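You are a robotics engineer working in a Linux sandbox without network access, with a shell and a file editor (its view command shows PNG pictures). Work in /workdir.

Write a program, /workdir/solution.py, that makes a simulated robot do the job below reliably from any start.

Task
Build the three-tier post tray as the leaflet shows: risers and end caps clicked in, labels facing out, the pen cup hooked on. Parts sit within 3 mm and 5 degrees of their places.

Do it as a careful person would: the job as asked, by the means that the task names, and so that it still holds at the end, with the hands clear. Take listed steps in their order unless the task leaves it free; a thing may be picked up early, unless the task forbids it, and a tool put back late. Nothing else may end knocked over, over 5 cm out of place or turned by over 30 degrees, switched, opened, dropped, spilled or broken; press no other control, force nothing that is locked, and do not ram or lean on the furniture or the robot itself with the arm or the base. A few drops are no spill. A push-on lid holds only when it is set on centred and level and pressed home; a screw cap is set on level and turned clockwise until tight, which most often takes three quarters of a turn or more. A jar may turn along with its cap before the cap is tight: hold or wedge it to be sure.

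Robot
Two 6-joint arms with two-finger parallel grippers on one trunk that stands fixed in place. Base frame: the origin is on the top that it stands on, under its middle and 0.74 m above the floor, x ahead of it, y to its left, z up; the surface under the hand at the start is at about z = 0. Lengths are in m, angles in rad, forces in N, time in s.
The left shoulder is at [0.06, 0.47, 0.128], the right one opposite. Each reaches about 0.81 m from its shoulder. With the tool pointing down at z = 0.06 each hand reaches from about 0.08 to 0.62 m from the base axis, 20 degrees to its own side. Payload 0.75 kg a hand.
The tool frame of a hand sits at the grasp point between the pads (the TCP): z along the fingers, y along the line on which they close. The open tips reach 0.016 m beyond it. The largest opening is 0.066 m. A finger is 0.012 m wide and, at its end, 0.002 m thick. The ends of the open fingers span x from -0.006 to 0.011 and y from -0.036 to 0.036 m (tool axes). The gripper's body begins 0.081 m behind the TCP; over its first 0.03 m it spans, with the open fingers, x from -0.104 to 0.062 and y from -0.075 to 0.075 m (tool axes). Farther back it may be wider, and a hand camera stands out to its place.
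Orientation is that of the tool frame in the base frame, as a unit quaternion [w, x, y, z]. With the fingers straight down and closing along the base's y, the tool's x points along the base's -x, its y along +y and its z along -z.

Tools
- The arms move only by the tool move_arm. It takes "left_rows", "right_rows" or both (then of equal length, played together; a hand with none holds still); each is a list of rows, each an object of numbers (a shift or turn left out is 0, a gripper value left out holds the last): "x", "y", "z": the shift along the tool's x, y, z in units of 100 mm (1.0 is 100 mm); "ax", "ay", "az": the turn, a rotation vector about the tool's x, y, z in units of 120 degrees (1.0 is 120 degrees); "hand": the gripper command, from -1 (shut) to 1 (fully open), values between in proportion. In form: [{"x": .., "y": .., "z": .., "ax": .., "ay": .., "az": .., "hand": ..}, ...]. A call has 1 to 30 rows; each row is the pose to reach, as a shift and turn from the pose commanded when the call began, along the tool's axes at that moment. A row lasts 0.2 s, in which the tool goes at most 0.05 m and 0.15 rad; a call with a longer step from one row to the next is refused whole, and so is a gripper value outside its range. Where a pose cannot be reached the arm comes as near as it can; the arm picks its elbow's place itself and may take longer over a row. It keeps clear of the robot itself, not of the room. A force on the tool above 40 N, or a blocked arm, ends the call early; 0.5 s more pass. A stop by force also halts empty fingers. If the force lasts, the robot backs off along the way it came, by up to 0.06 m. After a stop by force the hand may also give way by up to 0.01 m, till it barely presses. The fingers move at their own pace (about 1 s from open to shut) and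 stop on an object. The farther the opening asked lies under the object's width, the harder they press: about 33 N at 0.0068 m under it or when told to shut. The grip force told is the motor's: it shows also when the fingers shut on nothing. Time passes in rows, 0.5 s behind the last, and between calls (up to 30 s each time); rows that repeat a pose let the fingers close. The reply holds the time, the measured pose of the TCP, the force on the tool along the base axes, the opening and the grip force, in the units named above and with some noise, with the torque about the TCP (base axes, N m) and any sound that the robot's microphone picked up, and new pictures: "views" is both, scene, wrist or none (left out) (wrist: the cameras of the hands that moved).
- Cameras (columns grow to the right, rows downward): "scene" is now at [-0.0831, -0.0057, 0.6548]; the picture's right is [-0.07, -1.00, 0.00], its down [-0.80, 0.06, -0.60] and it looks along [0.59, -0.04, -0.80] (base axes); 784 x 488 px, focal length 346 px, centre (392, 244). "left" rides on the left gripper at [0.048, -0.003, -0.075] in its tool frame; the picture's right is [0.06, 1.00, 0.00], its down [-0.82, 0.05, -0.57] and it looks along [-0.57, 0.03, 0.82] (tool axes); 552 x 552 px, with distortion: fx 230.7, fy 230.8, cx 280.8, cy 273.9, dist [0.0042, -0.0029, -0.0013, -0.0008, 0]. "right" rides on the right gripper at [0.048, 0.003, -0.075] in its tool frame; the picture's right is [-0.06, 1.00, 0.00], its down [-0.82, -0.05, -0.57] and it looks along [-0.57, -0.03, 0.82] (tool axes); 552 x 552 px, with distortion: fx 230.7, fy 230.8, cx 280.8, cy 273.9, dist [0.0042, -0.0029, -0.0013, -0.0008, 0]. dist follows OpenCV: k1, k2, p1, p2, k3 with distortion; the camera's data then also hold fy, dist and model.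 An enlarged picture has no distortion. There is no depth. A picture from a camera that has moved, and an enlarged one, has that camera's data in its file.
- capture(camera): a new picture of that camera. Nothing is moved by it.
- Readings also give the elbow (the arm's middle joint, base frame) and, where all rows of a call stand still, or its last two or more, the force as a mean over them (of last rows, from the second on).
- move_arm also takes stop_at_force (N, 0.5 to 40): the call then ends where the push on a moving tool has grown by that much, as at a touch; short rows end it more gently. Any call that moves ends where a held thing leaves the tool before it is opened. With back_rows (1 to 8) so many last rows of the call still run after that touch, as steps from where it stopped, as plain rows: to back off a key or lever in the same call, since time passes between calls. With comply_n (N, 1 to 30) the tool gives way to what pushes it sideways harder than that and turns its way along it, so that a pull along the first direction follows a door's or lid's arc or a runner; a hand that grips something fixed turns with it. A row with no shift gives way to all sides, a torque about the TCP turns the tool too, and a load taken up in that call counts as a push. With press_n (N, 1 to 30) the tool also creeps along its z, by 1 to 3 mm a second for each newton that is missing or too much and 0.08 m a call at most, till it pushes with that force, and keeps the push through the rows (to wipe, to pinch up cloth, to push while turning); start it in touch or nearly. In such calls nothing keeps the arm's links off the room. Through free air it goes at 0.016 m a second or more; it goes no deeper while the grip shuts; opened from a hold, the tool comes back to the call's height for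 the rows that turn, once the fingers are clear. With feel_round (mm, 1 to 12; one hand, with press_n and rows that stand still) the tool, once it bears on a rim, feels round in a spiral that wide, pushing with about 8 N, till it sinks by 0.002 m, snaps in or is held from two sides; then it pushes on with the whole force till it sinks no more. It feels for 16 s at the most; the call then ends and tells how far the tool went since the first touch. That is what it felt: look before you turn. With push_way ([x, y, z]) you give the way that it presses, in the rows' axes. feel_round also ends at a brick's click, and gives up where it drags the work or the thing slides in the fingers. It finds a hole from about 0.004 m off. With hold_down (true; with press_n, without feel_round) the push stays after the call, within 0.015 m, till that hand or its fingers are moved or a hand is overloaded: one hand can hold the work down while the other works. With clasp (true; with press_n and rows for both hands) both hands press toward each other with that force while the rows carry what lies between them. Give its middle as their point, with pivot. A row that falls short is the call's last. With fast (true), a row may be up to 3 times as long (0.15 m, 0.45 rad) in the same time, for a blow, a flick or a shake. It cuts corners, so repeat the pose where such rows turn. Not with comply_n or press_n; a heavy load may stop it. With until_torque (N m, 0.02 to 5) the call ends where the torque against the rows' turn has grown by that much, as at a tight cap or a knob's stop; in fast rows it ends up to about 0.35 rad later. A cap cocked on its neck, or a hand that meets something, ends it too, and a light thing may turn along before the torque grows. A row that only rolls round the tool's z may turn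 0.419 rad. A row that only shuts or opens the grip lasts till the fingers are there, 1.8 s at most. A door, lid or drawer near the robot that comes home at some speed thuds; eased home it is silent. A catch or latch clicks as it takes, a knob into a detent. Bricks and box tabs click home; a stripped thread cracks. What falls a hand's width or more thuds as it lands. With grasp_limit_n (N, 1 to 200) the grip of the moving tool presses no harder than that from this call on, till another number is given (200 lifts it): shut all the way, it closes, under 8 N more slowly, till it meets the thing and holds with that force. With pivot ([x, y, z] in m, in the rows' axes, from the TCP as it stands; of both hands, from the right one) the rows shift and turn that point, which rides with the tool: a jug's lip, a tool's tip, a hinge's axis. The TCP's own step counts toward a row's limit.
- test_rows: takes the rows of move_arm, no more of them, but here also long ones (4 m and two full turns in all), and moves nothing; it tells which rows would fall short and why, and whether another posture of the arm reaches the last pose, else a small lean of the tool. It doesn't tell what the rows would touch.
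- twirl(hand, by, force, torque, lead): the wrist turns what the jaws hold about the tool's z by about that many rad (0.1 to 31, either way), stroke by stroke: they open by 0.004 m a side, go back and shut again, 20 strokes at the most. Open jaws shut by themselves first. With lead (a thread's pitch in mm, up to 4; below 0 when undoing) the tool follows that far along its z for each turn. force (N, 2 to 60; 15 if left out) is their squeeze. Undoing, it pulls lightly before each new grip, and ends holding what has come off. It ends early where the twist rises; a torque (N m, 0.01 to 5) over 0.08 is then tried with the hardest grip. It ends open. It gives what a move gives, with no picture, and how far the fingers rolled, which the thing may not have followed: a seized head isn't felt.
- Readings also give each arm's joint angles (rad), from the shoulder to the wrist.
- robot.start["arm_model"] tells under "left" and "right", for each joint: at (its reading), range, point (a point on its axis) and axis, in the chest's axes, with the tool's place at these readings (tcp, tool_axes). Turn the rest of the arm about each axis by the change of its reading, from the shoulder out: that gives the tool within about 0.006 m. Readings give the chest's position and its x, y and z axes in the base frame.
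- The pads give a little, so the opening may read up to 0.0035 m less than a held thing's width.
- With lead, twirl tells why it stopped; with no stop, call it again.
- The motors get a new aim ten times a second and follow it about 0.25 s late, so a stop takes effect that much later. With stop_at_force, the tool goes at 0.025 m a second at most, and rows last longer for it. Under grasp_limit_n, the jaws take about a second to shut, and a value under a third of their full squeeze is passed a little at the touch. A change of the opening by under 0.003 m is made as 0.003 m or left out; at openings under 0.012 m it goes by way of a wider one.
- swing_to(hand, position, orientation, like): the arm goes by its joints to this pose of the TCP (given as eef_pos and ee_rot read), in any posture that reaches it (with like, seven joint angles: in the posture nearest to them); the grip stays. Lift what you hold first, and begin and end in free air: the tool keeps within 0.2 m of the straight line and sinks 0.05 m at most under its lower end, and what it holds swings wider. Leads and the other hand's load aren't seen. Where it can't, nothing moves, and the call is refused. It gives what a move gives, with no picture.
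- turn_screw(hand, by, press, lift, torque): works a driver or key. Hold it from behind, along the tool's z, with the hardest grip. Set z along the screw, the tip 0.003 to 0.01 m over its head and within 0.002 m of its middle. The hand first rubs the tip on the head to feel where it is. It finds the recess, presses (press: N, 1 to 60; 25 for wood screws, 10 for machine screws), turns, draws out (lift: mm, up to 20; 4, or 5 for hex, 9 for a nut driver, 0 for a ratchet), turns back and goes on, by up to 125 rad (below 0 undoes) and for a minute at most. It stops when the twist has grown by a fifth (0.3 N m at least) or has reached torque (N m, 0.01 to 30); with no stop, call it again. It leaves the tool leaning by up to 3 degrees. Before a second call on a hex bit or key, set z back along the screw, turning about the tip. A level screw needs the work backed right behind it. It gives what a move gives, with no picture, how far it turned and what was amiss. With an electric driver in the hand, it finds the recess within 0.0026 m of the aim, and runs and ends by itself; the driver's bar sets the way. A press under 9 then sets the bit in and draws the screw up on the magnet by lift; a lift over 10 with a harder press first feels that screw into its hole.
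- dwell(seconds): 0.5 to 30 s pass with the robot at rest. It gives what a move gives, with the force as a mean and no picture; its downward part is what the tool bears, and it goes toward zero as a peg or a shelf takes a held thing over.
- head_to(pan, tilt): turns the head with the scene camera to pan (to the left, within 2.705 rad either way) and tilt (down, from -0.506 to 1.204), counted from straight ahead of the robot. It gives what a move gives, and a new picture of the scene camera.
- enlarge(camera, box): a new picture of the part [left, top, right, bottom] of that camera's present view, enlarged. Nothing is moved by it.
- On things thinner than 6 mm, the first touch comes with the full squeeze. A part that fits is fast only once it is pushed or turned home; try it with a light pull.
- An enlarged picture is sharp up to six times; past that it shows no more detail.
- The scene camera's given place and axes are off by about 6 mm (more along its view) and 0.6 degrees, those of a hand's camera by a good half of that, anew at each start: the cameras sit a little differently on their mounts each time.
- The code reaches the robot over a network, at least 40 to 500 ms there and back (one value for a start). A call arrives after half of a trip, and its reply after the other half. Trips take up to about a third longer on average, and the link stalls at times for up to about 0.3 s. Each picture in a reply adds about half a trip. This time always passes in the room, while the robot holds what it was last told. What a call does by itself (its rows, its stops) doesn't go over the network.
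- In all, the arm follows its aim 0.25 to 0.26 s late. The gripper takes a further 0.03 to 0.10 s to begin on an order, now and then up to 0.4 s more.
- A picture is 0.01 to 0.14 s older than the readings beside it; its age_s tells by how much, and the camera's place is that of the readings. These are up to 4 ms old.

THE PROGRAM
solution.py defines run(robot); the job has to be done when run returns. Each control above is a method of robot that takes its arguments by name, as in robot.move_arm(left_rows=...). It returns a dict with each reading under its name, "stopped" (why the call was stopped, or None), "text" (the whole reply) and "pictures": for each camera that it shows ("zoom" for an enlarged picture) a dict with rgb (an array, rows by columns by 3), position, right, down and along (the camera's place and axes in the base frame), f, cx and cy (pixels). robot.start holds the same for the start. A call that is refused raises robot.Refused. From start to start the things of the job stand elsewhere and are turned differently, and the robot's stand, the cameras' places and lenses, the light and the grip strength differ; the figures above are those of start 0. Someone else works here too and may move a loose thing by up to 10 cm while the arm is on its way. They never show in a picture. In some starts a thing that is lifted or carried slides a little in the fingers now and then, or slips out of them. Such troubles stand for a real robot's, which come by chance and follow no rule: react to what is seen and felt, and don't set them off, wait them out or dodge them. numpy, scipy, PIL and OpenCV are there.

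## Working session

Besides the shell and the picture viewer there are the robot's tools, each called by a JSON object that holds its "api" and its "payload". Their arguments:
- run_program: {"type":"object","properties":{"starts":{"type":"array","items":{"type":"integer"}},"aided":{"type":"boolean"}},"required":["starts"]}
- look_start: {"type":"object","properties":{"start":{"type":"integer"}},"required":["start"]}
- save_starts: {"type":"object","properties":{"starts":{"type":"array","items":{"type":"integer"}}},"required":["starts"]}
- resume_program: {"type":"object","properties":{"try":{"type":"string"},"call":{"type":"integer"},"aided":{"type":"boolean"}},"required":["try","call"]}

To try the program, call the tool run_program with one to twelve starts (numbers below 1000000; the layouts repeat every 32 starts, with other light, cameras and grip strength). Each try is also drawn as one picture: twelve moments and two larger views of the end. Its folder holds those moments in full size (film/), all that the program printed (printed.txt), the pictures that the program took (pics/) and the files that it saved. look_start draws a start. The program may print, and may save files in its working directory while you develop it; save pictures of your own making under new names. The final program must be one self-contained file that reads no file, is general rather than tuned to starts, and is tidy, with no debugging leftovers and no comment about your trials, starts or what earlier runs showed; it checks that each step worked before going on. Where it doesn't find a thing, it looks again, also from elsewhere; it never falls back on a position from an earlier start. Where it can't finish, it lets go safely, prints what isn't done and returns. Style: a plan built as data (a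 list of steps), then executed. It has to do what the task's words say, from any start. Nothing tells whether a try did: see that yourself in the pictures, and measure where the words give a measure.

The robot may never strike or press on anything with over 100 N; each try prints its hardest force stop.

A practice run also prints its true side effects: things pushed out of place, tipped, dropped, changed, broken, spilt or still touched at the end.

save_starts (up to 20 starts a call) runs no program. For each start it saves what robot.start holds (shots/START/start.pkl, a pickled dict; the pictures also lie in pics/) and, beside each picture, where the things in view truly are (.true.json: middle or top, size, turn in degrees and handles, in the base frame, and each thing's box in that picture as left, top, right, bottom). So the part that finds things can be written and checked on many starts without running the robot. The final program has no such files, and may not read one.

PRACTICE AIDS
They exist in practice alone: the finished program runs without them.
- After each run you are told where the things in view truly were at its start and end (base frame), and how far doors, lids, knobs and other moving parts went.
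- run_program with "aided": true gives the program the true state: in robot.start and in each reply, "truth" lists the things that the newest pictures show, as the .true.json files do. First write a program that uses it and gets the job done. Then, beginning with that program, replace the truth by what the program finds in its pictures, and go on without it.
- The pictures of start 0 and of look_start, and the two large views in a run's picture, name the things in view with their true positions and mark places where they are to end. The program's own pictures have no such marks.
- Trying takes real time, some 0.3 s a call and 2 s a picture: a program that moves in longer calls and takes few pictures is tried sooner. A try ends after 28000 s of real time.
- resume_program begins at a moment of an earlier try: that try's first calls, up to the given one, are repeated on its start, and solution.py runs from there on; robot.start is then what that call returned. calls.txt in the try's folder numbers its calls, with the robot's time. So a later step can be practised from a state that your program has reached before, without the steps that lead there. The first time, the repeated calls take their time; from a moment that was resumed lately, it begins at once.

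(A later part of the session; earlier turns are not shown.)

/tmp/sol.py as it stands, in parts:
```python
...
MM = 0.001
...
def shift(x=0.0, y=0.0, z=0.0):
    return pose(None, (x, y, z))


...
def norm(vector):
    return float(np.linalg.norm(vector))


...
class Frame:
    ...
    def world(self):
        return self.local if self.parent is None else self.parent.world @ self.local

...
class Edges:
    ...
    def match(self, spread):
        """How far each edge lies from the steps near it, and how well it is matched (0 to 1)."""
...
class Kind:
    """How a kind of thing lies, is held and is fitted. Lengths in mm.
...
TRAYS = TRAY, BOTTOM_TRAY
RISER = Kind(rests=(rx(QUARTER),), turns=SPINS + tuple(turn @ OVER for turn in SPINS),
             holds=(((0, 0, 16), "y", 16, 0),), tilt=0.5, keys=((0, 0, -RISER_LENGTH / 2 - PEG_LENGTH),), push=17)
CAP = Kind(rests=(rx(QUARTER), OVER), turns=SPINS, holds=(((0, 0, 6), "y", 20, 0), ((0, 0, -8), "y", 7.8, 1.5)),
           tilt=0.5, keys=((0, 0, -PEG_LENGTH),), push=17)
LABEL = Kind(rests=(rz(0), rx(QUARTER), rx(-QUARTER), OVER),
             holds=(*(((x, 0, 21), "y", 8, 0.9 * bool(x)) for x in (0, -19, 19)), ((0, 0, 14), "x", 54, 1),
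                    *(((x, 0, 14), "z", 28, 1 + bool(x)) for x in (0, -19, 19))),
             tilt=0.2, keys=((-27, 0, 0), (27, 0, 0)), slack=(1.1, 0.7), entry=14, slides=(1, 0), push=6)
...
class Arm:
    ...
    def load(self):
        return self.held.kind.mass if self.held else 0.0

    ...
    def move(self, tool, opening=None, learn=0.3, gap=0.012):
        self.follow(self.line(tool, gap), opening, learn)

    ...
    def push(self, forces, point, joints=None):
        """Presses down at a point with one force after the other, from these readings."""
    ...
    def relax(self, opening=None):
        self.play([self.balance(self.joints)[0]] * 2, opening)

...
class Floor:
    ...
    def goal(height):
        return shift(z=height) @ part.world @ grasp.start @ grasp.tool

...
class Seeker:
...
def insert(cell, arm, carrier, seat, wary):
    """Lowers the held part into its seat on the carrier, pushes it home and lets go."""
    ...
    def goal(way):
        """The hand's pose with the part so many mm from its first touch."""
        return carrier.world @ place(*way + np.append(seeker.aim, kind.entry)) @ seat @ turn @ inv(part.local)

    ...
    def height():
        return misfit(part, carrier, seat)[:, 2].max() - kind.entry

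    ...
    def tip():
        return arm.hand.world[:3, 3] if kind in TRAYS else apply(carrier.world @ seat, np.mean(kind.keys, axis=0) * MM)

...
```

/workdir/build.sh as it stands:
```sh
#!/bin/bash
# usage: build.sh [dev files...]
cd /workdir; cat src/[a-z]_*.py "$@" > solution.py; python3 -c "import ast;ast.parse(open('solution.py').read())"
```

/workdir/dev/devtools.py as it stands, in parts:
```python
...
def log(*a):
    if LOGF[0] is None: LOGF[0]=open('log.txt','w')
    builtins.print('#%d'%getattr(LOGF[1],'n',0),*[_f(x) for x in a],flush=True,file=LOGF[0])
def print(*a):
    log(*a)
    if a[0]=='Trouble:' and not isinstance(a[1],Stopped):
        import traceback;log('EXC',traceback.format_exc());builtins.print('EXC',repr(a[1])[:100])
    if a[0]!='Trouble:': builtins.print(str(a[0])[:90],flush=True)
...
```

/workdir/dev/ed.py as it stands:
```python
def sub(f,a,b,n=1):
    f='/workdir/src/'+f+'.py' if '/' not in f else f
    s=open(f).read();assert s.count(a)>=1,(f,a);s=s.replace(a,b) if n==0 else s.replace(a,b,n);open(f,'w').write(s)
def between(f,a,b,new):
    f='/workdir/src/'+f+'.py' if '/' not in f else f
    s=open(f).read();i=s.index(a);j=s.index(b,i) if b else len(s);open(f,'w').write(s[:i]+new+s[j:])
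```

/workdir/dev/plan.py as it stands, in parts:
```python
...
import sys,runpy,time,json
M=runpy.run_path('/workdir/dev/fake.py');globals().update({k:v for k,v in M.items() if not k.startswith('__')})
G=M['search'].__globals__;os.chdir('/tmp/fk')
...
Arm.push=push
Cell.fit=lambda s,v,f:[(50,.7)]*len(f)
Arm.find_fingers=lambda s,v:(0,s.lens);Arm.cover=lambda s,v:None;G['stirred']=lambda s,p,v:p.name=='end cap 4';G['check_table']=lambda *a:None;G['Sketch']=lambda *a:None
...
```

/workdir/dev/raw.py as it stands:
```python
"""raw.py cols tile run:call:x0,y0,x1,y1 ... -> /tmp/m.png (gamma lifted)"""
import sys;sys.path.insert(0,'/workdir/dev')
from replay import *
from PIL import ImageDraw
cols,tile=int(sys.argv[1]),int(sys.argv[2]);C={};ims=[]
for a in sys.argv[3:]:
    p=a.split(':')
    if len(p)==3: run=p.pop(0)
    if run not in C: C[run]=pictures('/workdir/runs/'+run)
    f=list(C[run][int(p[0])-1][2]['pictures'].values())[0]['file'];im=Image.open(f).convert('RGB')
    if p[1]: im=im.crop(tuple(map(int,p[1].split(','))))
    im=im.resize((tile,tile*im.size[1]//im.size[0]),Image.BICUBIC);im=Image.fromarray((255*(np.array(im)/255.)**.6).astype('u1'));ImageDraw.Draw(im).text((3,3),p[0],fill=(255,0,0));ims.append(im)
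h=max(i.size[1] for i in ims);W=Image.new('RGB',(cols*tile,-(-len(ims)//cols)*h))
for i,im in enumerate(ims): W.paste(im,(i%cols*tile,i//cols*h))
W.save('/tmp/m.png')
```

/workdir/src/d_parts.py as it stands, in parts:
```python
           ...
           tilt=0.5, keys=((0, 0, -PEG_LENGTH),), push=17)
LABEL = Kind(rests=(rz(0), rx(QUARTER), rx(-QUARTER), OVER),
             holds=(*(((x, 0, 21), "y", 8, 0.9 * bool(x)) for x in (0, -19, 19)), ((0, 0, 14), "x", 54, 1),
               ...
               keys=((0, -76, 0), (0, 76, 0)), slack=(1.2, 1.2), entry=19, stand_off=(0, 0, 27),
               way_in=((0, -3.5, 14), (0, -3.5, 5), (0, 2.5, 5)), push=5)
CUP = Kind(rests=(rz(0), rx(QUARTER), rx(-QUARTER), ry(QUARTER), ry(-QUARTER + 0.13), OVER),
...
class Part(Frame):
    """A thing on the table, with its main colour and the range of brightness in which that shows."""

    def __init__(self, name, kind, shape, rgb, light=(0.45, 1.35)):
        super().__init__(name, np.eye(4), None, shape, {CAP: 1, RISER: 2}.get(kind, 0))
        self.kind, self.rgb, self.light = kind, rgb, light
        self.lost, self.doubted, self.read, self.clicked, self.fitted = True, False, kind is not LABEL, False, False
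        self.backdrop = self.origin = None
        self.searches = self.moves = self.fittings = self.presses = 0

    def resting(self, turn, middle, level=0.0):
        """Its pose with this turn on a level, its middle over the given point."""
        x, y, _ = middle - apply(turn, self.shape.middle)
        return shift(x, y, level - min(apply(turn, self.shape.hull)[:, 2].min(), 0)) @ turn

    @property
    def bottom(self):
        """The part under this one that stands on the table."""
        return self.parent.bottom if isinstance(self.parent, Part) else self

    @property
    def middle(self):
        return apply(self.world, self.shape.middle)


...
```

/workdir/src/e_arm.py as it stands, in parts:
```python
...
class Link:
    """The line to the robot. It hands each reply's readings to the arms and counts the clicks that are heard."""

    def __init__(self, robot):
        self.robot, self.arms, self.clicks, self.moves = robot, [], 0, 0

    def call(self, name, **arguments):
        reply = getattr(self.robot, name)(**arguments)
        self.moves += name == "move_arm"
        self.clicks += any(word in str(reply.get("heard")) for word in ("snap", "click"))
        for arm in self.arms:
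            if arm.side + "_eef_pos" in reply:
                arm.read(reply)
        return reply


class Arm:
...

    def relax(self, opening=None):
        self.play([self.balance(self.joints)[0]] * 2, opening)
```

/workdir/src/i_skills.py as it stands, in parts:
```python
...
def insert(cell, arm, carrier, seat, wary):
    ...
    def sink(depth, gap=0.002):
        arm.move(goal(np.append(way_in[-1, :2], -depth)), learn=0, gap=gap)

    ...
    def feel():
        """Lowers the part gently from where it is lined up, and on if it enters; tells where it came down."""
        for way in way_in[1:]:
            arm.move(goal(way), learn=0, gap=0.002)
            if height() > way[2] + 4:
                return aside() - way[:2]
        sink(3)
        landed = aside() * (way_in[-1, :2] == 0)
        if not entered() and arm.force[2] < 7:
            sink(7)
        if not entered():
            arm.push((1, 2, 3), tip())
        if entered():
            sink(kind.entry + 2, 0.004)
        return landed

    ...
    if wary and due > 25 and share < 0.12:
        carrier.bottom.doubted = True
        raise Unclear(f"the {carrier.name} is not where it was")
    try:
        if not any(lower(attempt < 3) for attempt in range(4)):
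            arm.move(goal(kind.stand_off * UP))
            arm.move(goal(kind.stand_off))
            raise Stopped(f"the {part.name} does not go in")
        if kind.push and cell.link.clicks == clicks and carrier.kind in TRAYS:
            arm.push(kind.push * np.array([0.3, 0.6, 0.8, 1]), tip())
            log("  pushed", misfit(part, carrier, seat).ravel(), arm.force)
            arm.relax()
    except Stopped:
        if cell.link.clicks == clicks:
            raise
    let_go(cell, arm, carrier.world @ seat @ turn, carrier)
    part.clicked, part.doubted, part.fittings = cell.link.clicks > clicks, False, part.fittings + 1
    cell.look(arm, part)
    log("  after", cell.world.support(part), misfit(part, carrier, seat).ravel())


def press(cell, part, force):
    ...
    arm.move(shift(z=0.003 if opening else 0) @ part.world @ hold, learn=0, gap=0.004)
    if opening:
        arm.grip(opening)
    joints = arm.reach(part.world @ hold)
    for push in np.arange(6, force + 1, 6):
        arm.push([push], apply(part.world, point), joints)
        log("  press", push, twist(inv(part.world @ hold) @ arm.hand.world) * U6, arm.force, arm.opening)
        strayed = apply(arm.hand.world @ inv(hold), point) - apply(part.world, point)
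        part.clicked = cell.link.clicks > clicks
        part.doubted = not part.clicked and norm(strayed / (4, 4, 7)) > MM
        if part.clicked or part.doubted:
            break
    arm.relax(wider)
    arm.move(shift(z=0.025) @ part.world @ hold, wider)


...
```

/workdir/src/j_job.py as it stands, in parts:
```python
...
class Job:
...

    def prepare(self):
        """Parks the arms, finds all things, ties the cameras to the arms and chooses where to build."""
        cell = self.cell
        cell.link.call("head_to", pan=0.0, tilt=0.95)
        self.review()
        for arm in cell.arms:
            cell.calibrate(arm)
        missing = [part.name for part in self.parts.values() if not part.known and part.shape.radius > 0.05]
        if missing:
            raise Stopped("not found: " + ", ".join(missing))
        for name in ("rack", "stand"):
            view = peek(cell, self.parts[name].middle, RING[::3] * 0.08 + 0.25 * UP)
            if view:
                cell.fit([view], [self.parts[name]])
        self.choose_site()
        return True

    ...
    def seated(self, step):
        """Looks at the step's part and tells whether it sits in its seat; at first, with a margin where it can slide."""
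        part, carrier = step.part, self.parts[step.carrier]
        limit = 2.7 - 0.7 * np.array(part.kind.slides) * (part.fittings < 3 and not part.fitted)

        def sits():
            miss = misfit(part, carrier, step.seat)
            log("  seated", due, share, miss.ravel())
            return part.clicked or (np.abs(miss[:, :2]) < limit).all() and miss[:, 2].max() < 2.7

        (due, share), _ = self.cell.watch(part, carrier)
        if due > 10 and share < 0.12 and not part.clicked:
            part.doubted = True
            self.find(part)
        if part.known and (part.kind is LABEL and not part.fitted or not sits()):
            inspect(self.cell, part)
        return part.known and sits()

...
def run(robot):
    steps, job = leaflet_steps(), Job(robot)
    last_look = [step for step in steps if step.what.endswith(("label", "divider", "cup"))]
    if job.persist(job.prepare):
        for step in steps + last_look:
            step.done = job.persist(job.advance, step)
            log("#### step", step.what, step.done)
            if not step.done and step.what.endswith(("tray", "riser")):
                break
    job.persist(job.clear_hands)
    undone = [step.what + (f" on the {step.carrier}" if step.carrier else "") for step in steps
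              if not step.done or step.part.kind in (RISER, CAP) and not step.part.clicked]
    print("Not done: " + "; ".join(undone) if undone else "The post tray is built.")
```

View /tmp/m.png

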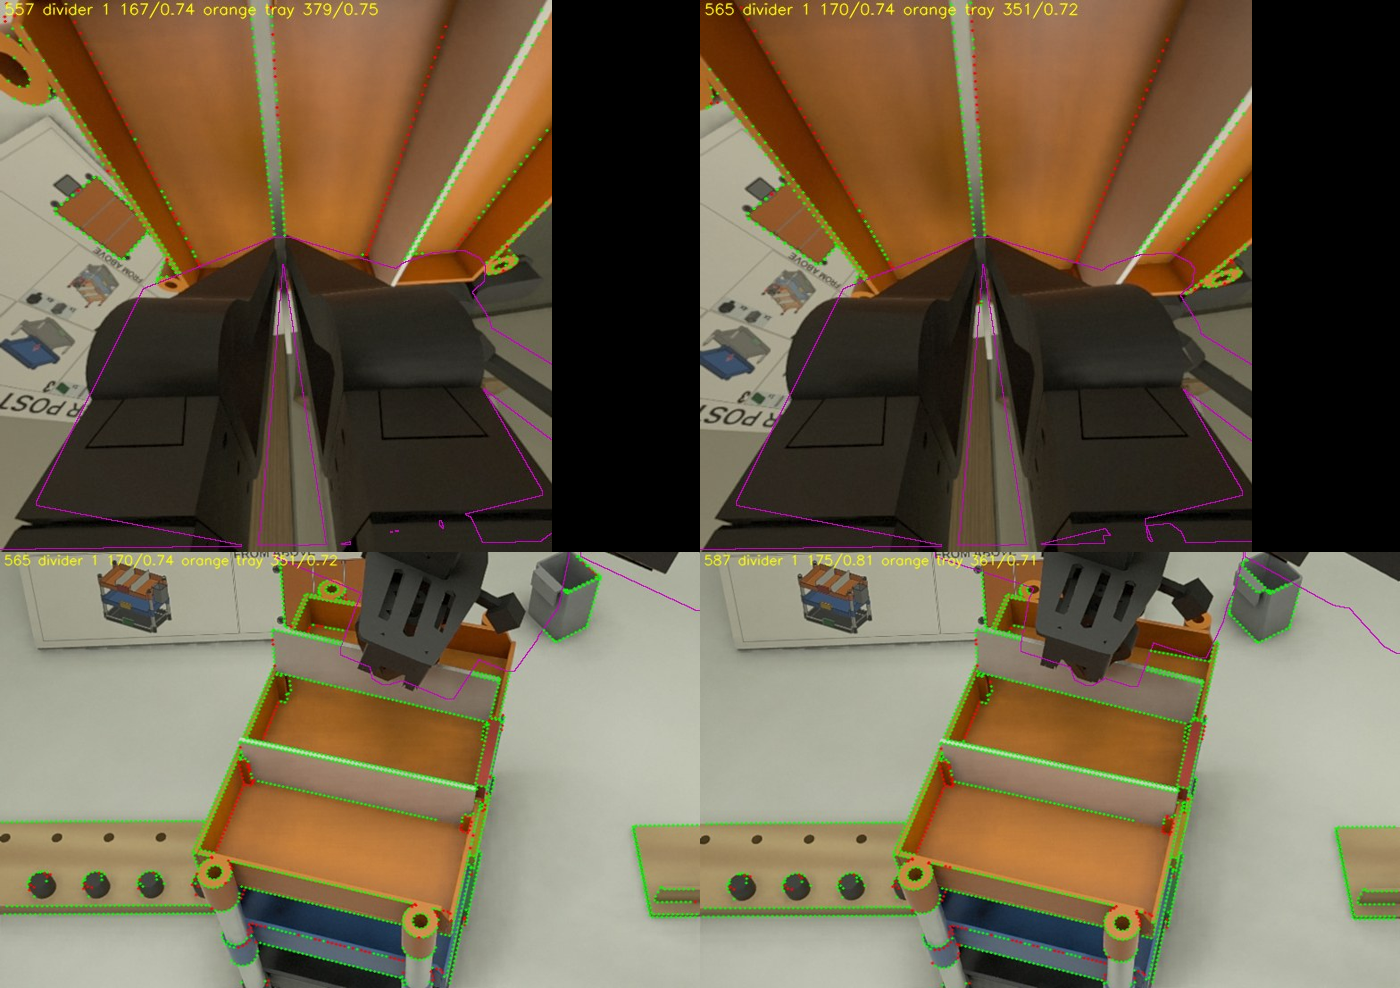

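```bash
cd /workdir; python3 dev/raw.py 4 340 023_start89:557:270,50,390,190 565:270,50,390,190 576:270,50,390,190 587:270,50,390,190 597:270,50,390,190 565:230,180,350,320 565:490,130,610,270 565:470,220,590,360
```

```text
(no output)
```

View /tmp/m.png

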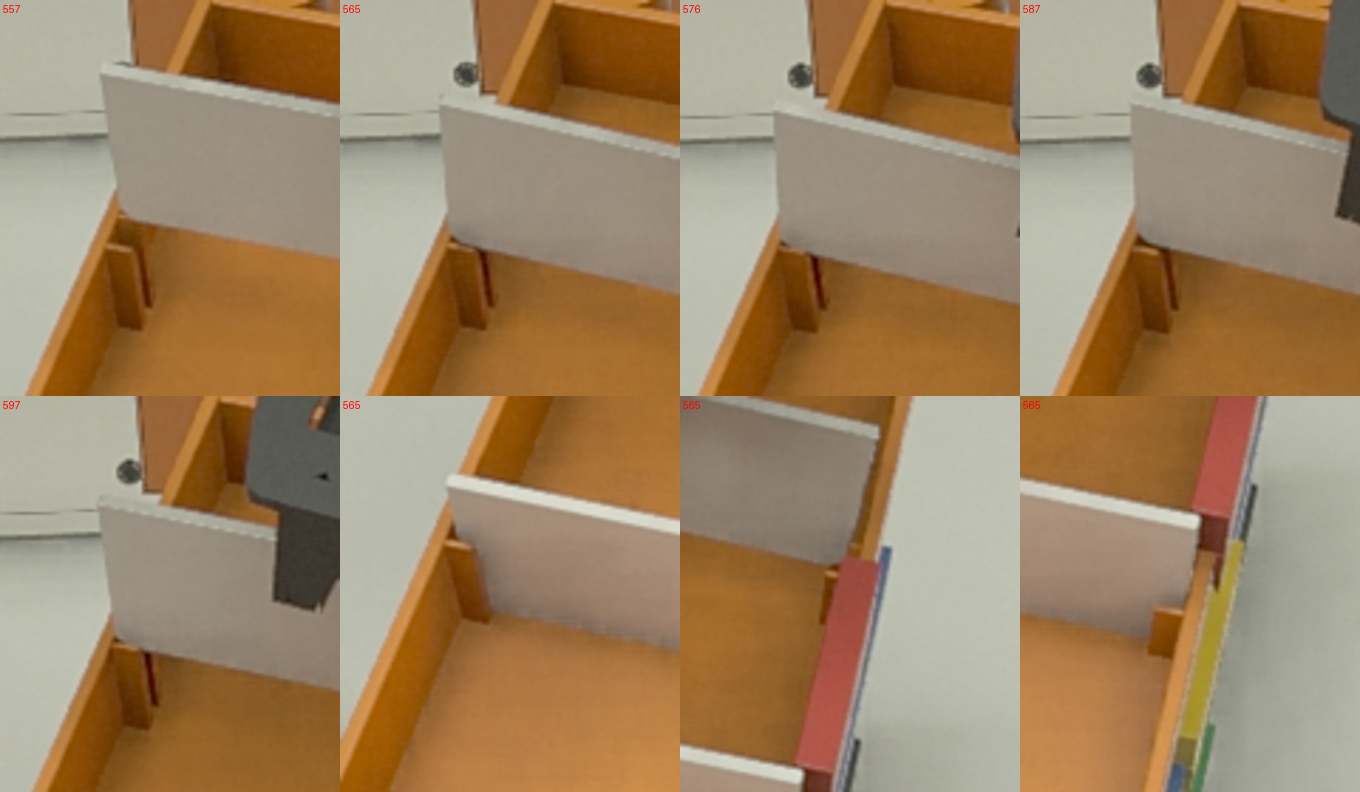

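```bash
cd /workdir; cat > /tmp/e.py <<'EOF'
import sys; sys.path.insert(0,'/workdir/dev')
from ed import *
sub('d_parts','way_in=((0, -3.5, 14), (0, -3.5, 5), (0, 2.5, 5))','way_in=((0, -3.5, 14), (0, -3.5, 1), (0, 2.2, 1))')
sub('i_skills','if height() > way[2] + 4:','if height() > way[2] + 5:')
sub('i_skills','arm.move(goal(np.append(way_in[-1, :2], -depth)), learn=0, gap=gap)','arm.move(goal(np.append(way_in[-1, :2] * min(7 / depth, 1), -depth)), learn=0, gap=gap)')
EOF
python3 /tmp/e.py; awk '{n=substr($1,2)+0} n>=835' runs/023_start87/log.txt | grep "==\|t=\|pushed\|after\|seated\|press\|####" | cut -c1-150 | head -32
```

```text
#836   after [107.99, 0.55] [0.5 0.8 0.7 0.6 0.8 1.0]
#839   seated 76.781 0.8569 [0.3 0.9 0.4 0.3 0.9 0.6]
#839 #### step pen cup True
#839 == fit end cap 2 left [-11.3 0.0 19.4 0.0 139.9 0.0] 0.04 2.1973
#871    t=1339 heard: snap
#871   pushed [0.8 0.1 -0.6] [0.6 -1.7 22.2]
#872    t=1341 heard: pop
#875   after [35.97, 0.74] [0.3 0.1 0.6]
#878   seated 27.5423 0.8715 [0.4 0.0 0.5]
#878 #### step end cap True
#878 == fit end cap 3 left [-8.4 0.0 21.4 0.0 151.4 0.0] 0.04 1.6962
#904    t=1400 heard: snap
#904   pushed [1.4 -0.7 -1.2] [3.0 -4.5 23.5]
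#908   after [13.17, 0.82] [-0.2 0.1 -0.1]
#911   seated 21.4618 0.7577 [-0.1 0.0 -0.2]
#911 #### step end cap True
#911 == fit end cap 1 left [-6.8 0.0 22.1 0.0 157.1 0.0] 0.04 1.5728
#937    t=1455 heard: snap
#937   pushed [0.4 0.2 -2.3] [0.9 -3.8 21.9]
#941   after [21.44, 0.75] [0.4 -0.3 -0.5]
#944   seated 21.368 0.7452 [0.1 -0.2 -0.5]
#944 #### step end cap True
#944 == fit end cap 4 left [-9.9 0.0 20.4 0.0 145.6 0.0] 0.04 1.7885
#970    t=1507 heard: snap
#970   pushed [0.6 0.5 -0.8] [-1.1 -4.2 22.2]
#974   after [31.46, 0.79] [0.3 -0.2 -0.7]
#977   seated 18.0319 0.5779 [0.1 -0.1 -0.7]
#977 #### step end cap True
#978   seated 23.5493 0.8913 [-1.3 -0.3 1.0 -1.3 -0.1 1.4]
#978 #### step green label True
#979   seated 18.3755 0.7592 [1.6 0.2 0.1 1.6 0.4 -0.1]
#979 #### step yellow label True
```

```bash
cd /workdir; awk '{n=substr($1,2)+0} n>=710 && n<=800' runs/023_start80/log.txt | grep "==\|t=\|pushed\|after\|seated\|lined\|pinpoint\|seat " | cut -c1-150 | head -32;  awk '{n=substr($1,2)+0} n>=130 && n<=165' runs/023_start71/log.txt | grep -v held\ | cut -c1-190 | head -22
```

```text
#710   seated 18.809 0.874 [-0.1 0.3 -0.5]
#710 == fit end cap 2 left [-8.4 0.0 21.4 0.0 151.4 0.0] 0.04 1.7243
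#724   seat [1.0 -2.6 26.0]
#727   seat [0.6 -1.0 19.0]
#729   pinpoint [[[83.88, 71.66], [211.49, 110.02]], [[5.0, 0.27], [200.24, 104.91]]] [0.7 -1.0 19.0]
#730   lined [0.0 0.0] [0.7 -0.2 15.0]
#735   seat [0.2 -0.4 9.6]
#738   seat [-0.3 2.5 18.6]
#740   pinpoint [[[83.88, 70.97], [206.42, 94.33]], [[6.0, 1.51], [195.39, 104.8]]] [-0.0 2.4 19.5]
#741   lined [-0.4 0.9] [-0.2 1.7 12.6]
#746   seat [0.9 0.1 9.5]
#749   seat [-1.5 0.5 20.1]
#751   pinpoint [[[84.24, 69.76], [206.38, 94.77]], [[7.0, 1.44], [192.74, 100.32]]] [-1.6 0.7 20.3]
#752   lined [-1.3 0.3] [-1.5 -0.1 14.6]
#757   seat [0.3 -1.2 9.5]
#760   seat [-1.3 0.1 18.8]
#762   pinpoint [[[84.24, 69.36], [208.35, 99.39]], [[5.12, 1.51], [187.42, 98.4]]] [-1.4 0.3 18.9]
#764   lined [-2.2 0.8] [-2.6 0.3 14.3]
#769   seat [0.1 -1.0 9.5]
#776   seat [0.8 2.1 24.7]
#779   seat [-1.4 -0.8 17.3]
#781   pinpoint [[[62.3, 41.93], [171.58, 63.27]], [[18.49, 8.34], [214.82, 108.89]]] [-2.0 0.4 18.1]
#782   lined [0.0 0.0] [-0.6 0.2 14.1]
#787   seat [1.3 -1.5 -0.3]
#788    t=943 heard: snap
#788   pushed [1.5 -0.1 -2.2] [-1.0 -1.5 23.8]
#792   after [24.16, 0.57] [0.5 0.0 -0.5]
#795   seated 18.902 0.5132 [0.7 -0.4 -0.9]
#795 == fit end cap 3 left [-6.8 0.0 22.1 0.0 157.1 0.0] 0.04 1.5708
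#133   after [27.84, 0.74] [0.5 0.2 0.7]
#154   press 6 [-0.2 -0.7 -1.2 0.4 0.0 -0.1] [1.6 -3.6 12.9] 0.0084
#155   press 12 [0.8 -0.2 -1.0 0.4 0.4 -0.1] [0.1 -0.8 18.4] 0.0084
#156    t=174 heard: snap
#156   press 18 [0.7 -0.2 0.0 0.4 0.3 -0.1] [0.4 -0.6 24.3] 0.0084
#161   seated 17.84 0.7847 [0.4 0.3 0.4]
#161 #### step riser True
#161 == fit riser 4 left [0.0 0.0 16.0 0.0 151.4 0.0] 0.036 0.8248
#163   look 21.36 0.3655 0.4227 [18.3 1.1 30.1 -0.0 -0.1 -0.1]
```

```bash
cd /workdir; grep -h -o "heard: .*" runs/*/log.txt | sort | uniq -c | cut -c1-200; grep -B3 -A2 "heard:.*pop" runs/0[12]*/log.txt | cut -c1-140 | head -50; grep -h "stopped" runs/023*/log.txt | cut -c1-330;  grep -n "^#1[34][0-9] " runs/023_start71/log.txt | cut -c1-120
```

```text
      1 heard: pop
    656 heard: snap
      1 heard: snap | stopped in row 10 (left hand): the force on the tool passed its limit at 48 N (the readings are from after the stop); the commanded pose is now the measured one
      1 heard: thud | stopped in row 22 (left hand): the held thing left the tool; the commanded pose is now the measured one
      1 heard: thud, thud, thud, thud
runs/023_start87/log.txt-#870   down [1.0 0.0 0.6] [4.3 -9.5 2.7]
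runs/023_start87/log.txt-#871    t=1339 heard: snap
runs/023_start87/log.txt-#871   pushed [0.8 0.1 -0.6] [0.6 -1.7 22.2]
runs/023_start87/log.txt:#872    t=1341 heard: pop
runs/023_start87/log.txt-#875   after [35.97, 0.74] [0.3 0.1 0.6]
runs/023_start87/log.txt-#878   seated 27.5423 0.8715 [0.4 0.0 0.5]
#142    t=154 stopped in row 1 (left hand): the held thing left the tool; the commanded pose is now the measured one
#142 Trouble: the left arm stopped: stopped in row 1 (left hand): the held thing left the tool; the commanded pose is now the measured one
164:#133   after [27.84, 0.74] [0.5 0.2 0.7]
165:#142    t=154 stopped in row 1 (left hand): the held thing left the tool; the commanded pose is now the measured one
166:#142 Trouble: the left arm stopped: stopped in row 1 (left hand): the held thing left the tool; the commanded pose i
```

```bash
cd /workdir; python3 - <<'EOF'
import pickle,glob,numpy as np
R=[]
for r in sorted(glob.glob('runs/02[123]_*')):
    L=pickle.load(open(r+'/log.pkl','rb'))
    for i,(n,kw,d) in enumerate(L[:-3]):
        if 'snap' in str(d.get('heard')):
            s='left' if 'left_rows' in kw else 'right'
            if L[i+1][2].get(s+'_grip_force',0)>10:
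                z=[L[i+k][2][s+'_eef_pos'][2]*1e3 for k in(0,1,2)]
                R.append((L[i+1][2][s+'_force'][2],z[1]-z[0],z[2]-z[1],d[s+'_opening']*1e3))
                if 'pop' in str(L[i+1][2].get('heard')): print('POP',R[-1],repr(L[i+1][2]['heard']),[L[i+k][2][s+'_force'] for k in(0,1,2)])
R=np.array(R);np.set_printoptions(precision=1,suppress=True)
print(len(R));print(np.percentile(R,[0,1,5,25,50,75,95,100],axis=0).T)
EOF
```

```text
POP (-0.5, 1.200000000000017, 1.6999999999999602, 18.4) 'pop' [[0.6, -1.7, 22.2], [-1.1, 0.9, -0.5], [-3.9, 6.4, -3.1]]
332
[[-6.3 -4.2 -3.5 -1.9 -0.5  0.8  2.9  5. ]
 [-8.6 -1.4 -0.2  0.   0.1  0.2  0.5  1.8]
 [-2.  -1.3 -0.4 -0.1  0.   0.3  0.9 25.5]
 [ 0.   0.  14.4 14.6 14.8 18.5 18.7 19.1]]
```

```bash
cd /workdir; cat > /tmp/e.py <<'EOF'
import sys; sys.path.insert(0,'/workdir/dev')
from ed import *
sub('e_arm','''    """The line to the robot. It hands each reply's readings to the arms and counts the clicks that are heard."""''',
'''    """The line to the robot. It hands the readings to the arms, and counts the pegs heard to snap in and not pop out."""''')
sub('e_arm','''        self.clicks += any(word in str(reply.get("heard")) for word in ("snap", "click"))
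''','''        heard = str(reply.get("heard"))
        self.clicks += heard.count("snap") + heard.count("click") - heard.count("pop")
''')
sub('i_skills','''            arm.relax()
''','''            arm.push([0.8], tip())
''')
sub('i_skills','if kind.push and cell.link.clicks == clicks and','if kind.push and cell.link.clicks <= clicks and')
sub('i_skills','''        if cell.link.clicks == clicks:
            raise''','''        if cell.link.clicks <= clicks:
            raise''')
sub('i_skills','''        part.clicked = cell.link.clicks > clicks
        part.doubted = not part.clicked and norm(strayed / (4, 4, 7)) > MM
        if part.clicked or part.doubted:
            break
    arm.relax(wider)
    arm.move(shift(z=0.025) @ part.world @ hold, wider)
''','''        part.doubted = cell.link.clicks <= clicks and norm(strayed / (4, 4, 7)) > MM
        if cell.link.clicks > clicks or part.doubted:
            break
    arm.relax(wider)
    arm.move(shift(z=0.025) @ part.world @ hold, wider)
''')
sub('e_arm','def relax(self, opening=None):','def relax(self, opening):')
EOF
python3 /tmp/e.py; grep -H "dropped" runs/*/log.txt | cut -c6-80; ls -d runs/* | wc -l; grep -l "#### step end cap" runs/*/log.txt | wc -l; grep -n "clicked" src/*
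```

```text
015_start0/log.txt:#54 dropped black tray 0.0
015_start14/log.txt:#491 dropped orange tray 0.0
015_start16/log.txt:#77 dropped black tray 0.0
015_start18/log.txt:#699 dropped end cap 1 0.0
018_start38/log.txt:#237 dropped blue tray 0.0
020_start13/log.txt:#1125 dropped end cap 1 0.0
020_start16/log.txt:#85 dropped black tray 0.0
020_start19/log.txt:#260 dropped blue tray 0.0
020_start19/log.txt:#1158 dropped orange tray 0.0
021_start13/log.txt:#433 dropped orange tray 0.0
021_start13/log.txt:#671 dropped end cap 4 0.0
021_start15/log.txt:#522 dropped red label 0.0
021_start19/log.txt:#585 dropped orange tray 0.0
022_start37/log.txt:#494 dropped orange tray 0.0
022_start37/log.txt:#751 dropped end cap 2 0.0
88
52
src/d_parts.py:161:        self.lost, self.doubted, self.read, self.clicked, self.fitted = True, False, kind is not LABEL, False, False
src/i_skills.py:267:    part.clicked, part.doubted, part.fittings = cell.link.clicks > clicks, False, part.fittings + 1
src/j_job.py:201:            return part.clicked or (np.abs(miss[:, :2]) < limit).all() and miss[:, 2].max() < 2.7
src/j_job.py:204:        if due > 10 and share < 0.12 and not part.clicked:
src/j_job.py:214:        if part.kind in (RISER, CAP) and not part.clicked and part.presses < 3:
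src/j_job.py:218:        if part.clicked:
src/j_job.py:340:              if not step.done or step.part.kind in (RISER, CAP) and not step.part.clicked]
```

```bash
cd /workdir; for f in runs/0[12]*/log.txt; do grep -c "heard: snap" $f; done | sort -n | uniq -c | tail -3; cat > /tmp/e.py <<'EOF'
import sys; sys.path.insert(0,'/workdir/dev')
from ed import *
sub('d_parts','self.lost, self.doubted, self.read, self.clicked, self.fitted = True, False, kind is not LABEL, False, False','self.lost, self.doubted, self.read, self.fitted = True, False, kind is not LABEL, False')
sub('d_parts','LABEL = Kind(','PEGS = RISER, CAP\nLABEL = Kind(')
sub('i_skills','part.clicked, part.doubted, part.fittings = cell.link.clicks > clicks, False, part.fittings + 1','part.doubted, part.fittings = False, part.fittings + 1')
sub('j_job','''    def prepare(self):''','''    @property
    def all_clicked(self):
        """Whether as many pegs have snapped in as there are risers and caps on the trays."""
        trays = [part for part in self.parts.values() if part.kind in TRAYS]
        return self.cell.link.clicks >= sum(part.kind in PEGS and part.parent in trays for part in self.world.things)

    def prepare(self):''')
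sub('j_job','''        limit = 2.7 -''','''        clicked = part.kind in PEGS and self.all_clicked
        limit = 2.7 -''')
sub('j_job','return part.clicked or (np','return clicked or (np')
sub('j_job','share < 0.12 and not part.clicked:','share < 0.12 and not clicked:')
sub('j_job','if part.kind in (RISER, CAP) and not part.clicked and part.presses < 3:','if part.kind in PEGS and not self.all_clicked and part.presses < 3:')
sub('j_job','''        if part.clicked:
''','''        if part.kind in PEGS and part.fitted:
''')
sub('j_job','''    undone = [step.what + (f" on the {step.carrier}" if step.carrier else "") for step in steps
              if not step.done or step.part.kind in (RISER, CAP) and not step.part.clicked]
''','''    undone = [step.what + (f" on the {step.carrier}" if step.carrier else "") for step in steps if not step.done]
    if not job.all_clicked:
        undone.append("a riser or an end cap has not clicked in")
''')
EOF
python3 /tmp/e.py; ./build.sh dev/devtools.py; sed -i 's/^Cell.fit=lambda/G["inspect"]=lambda *a:None\nCell.fit=lambda/' dev/plan.py; export OMP_NUM_THREADS=1 OPENBLAS_NUM_THREADS=1; (python3 dev/plan.py $(seq 0 2 31) > /tmp/pa 2>&1 & python3 dev/plan.py $(seq 1 2 31) > /tmp/pb 2>&1; wait)
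```

```text
      1 10
      2 11
     49 12
Still running in the background as job /tmp/bash_jobs.1000/310f081ac3d0 (pid 5969).
```

```bash
cd /workdir; cat /tmp/pa /tmp/pb | sort -n | python3 -c "
import sys,re
for l in sys.stdin:
    l=re.sub(r'<site[^>]*>','',l).replace('<The post tray is built.>','OK')
    w=l.split();print(*w[:2],*[x for x in w[2:] if x.startswith('LAY') or not re.match(r'.*[LR][0-4]\.\d(\*\d)?$',x)])"
```

```text
0 67s LAY-blaL4.6 OK
1 63s LAY-penL4.0 LAY-blaL1.1 OK
2 61s LAY-blaL1.1 OK
3 67s LAY-blaR2.4 LAY-blaL1.2 OK
4 62s LAY-blaL1.0 LAY-penR4.8 OK
5 68s LAY-blaR2.4 LAY-blaL1.2 OK
6 53s LAY-blaL1.2 OK
7 56s LAY-blaL1.1 LAY-penR4.1 OK
8 77s LAY-blaR2.1 LAY-blaL1.1 LAY-greR4.9 LAY-penR4.8 OK
9 63s LAY-redR3.1 LAY-blaL1.3 LAY-penL4.7 OK
10 68s LAY-blaL2.7 LAY-penL3.5 OK
11 70s LAY-blaR2.7 LAY-blaL1.4 LAY-penR2.9 OK
12 108s LAY-endL7.5 LAY-blaL1.1 LAY-yelR7.0 endL6.6 OK
13 92s LAY-blaL1.2 LAY-penR3.8 OK
14 73s LAY-blaR2.4 LAY-blaL1.2 LAY-yelR14.8 LAY-yelR7.1 OK
15 75s LAY-blaL3.3 LAY-redR7.0 LAY-penR4.8 OK
16 71s LAY-endL6.5 LAY-blaR4.6 LAY-blaL1.1 endL6.0 OK
17 67s LAY-yelR2.8 LAY-blaR2.2 LAY-blaL1.2 OK
18 75s LAY-penL4.5 LAY-endR6.9 LAY-blaR2.1 LAY-blaL1.2 endR5.1 OK
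19 74s LAY-blaL1.0 LAY-yelR17.0 LAY-yelR13.4 LAY-yelR6.8 LAY-penR3.4 OK
20 59s LAY-blaL1.1 OK
21 62s LAY-yelR2.6 LAY-blaL1.1 OK
22 79s LAY-blaR2.3 LAY-blaL1.1 LAY-yelR5.2 OK
23 66s LAY-penR4.4 LAY-blaR2.1 LAY-blaL1.1 OK
24 71s LAY-yelR2.4 LAY-blaR2.3 LAY-blaL1.2 LAY-redR13.2 LAY-redR6.4 LAY-penR3.1 OK
25 63s LAY-blaL2.1 OK
26 59s LAY-blaL1.2 LAY-penR4.6 OK
27 74s LAY-endL8.5 LAY-blaL1.1 endL5.8 OK
28 61s LAY-blaL1.2 OK
29 67s LAY-penR4.2 LAY-yelR2.7 LAY-blaR2.3 LAY-blaL1.2 OK
30 68s LAY-yelR2.6 LAY-blaR2.3 LAY-blaL1.2 OK
31 61s LAY-blaR2.2 LAY-blaL1.2 OK
```

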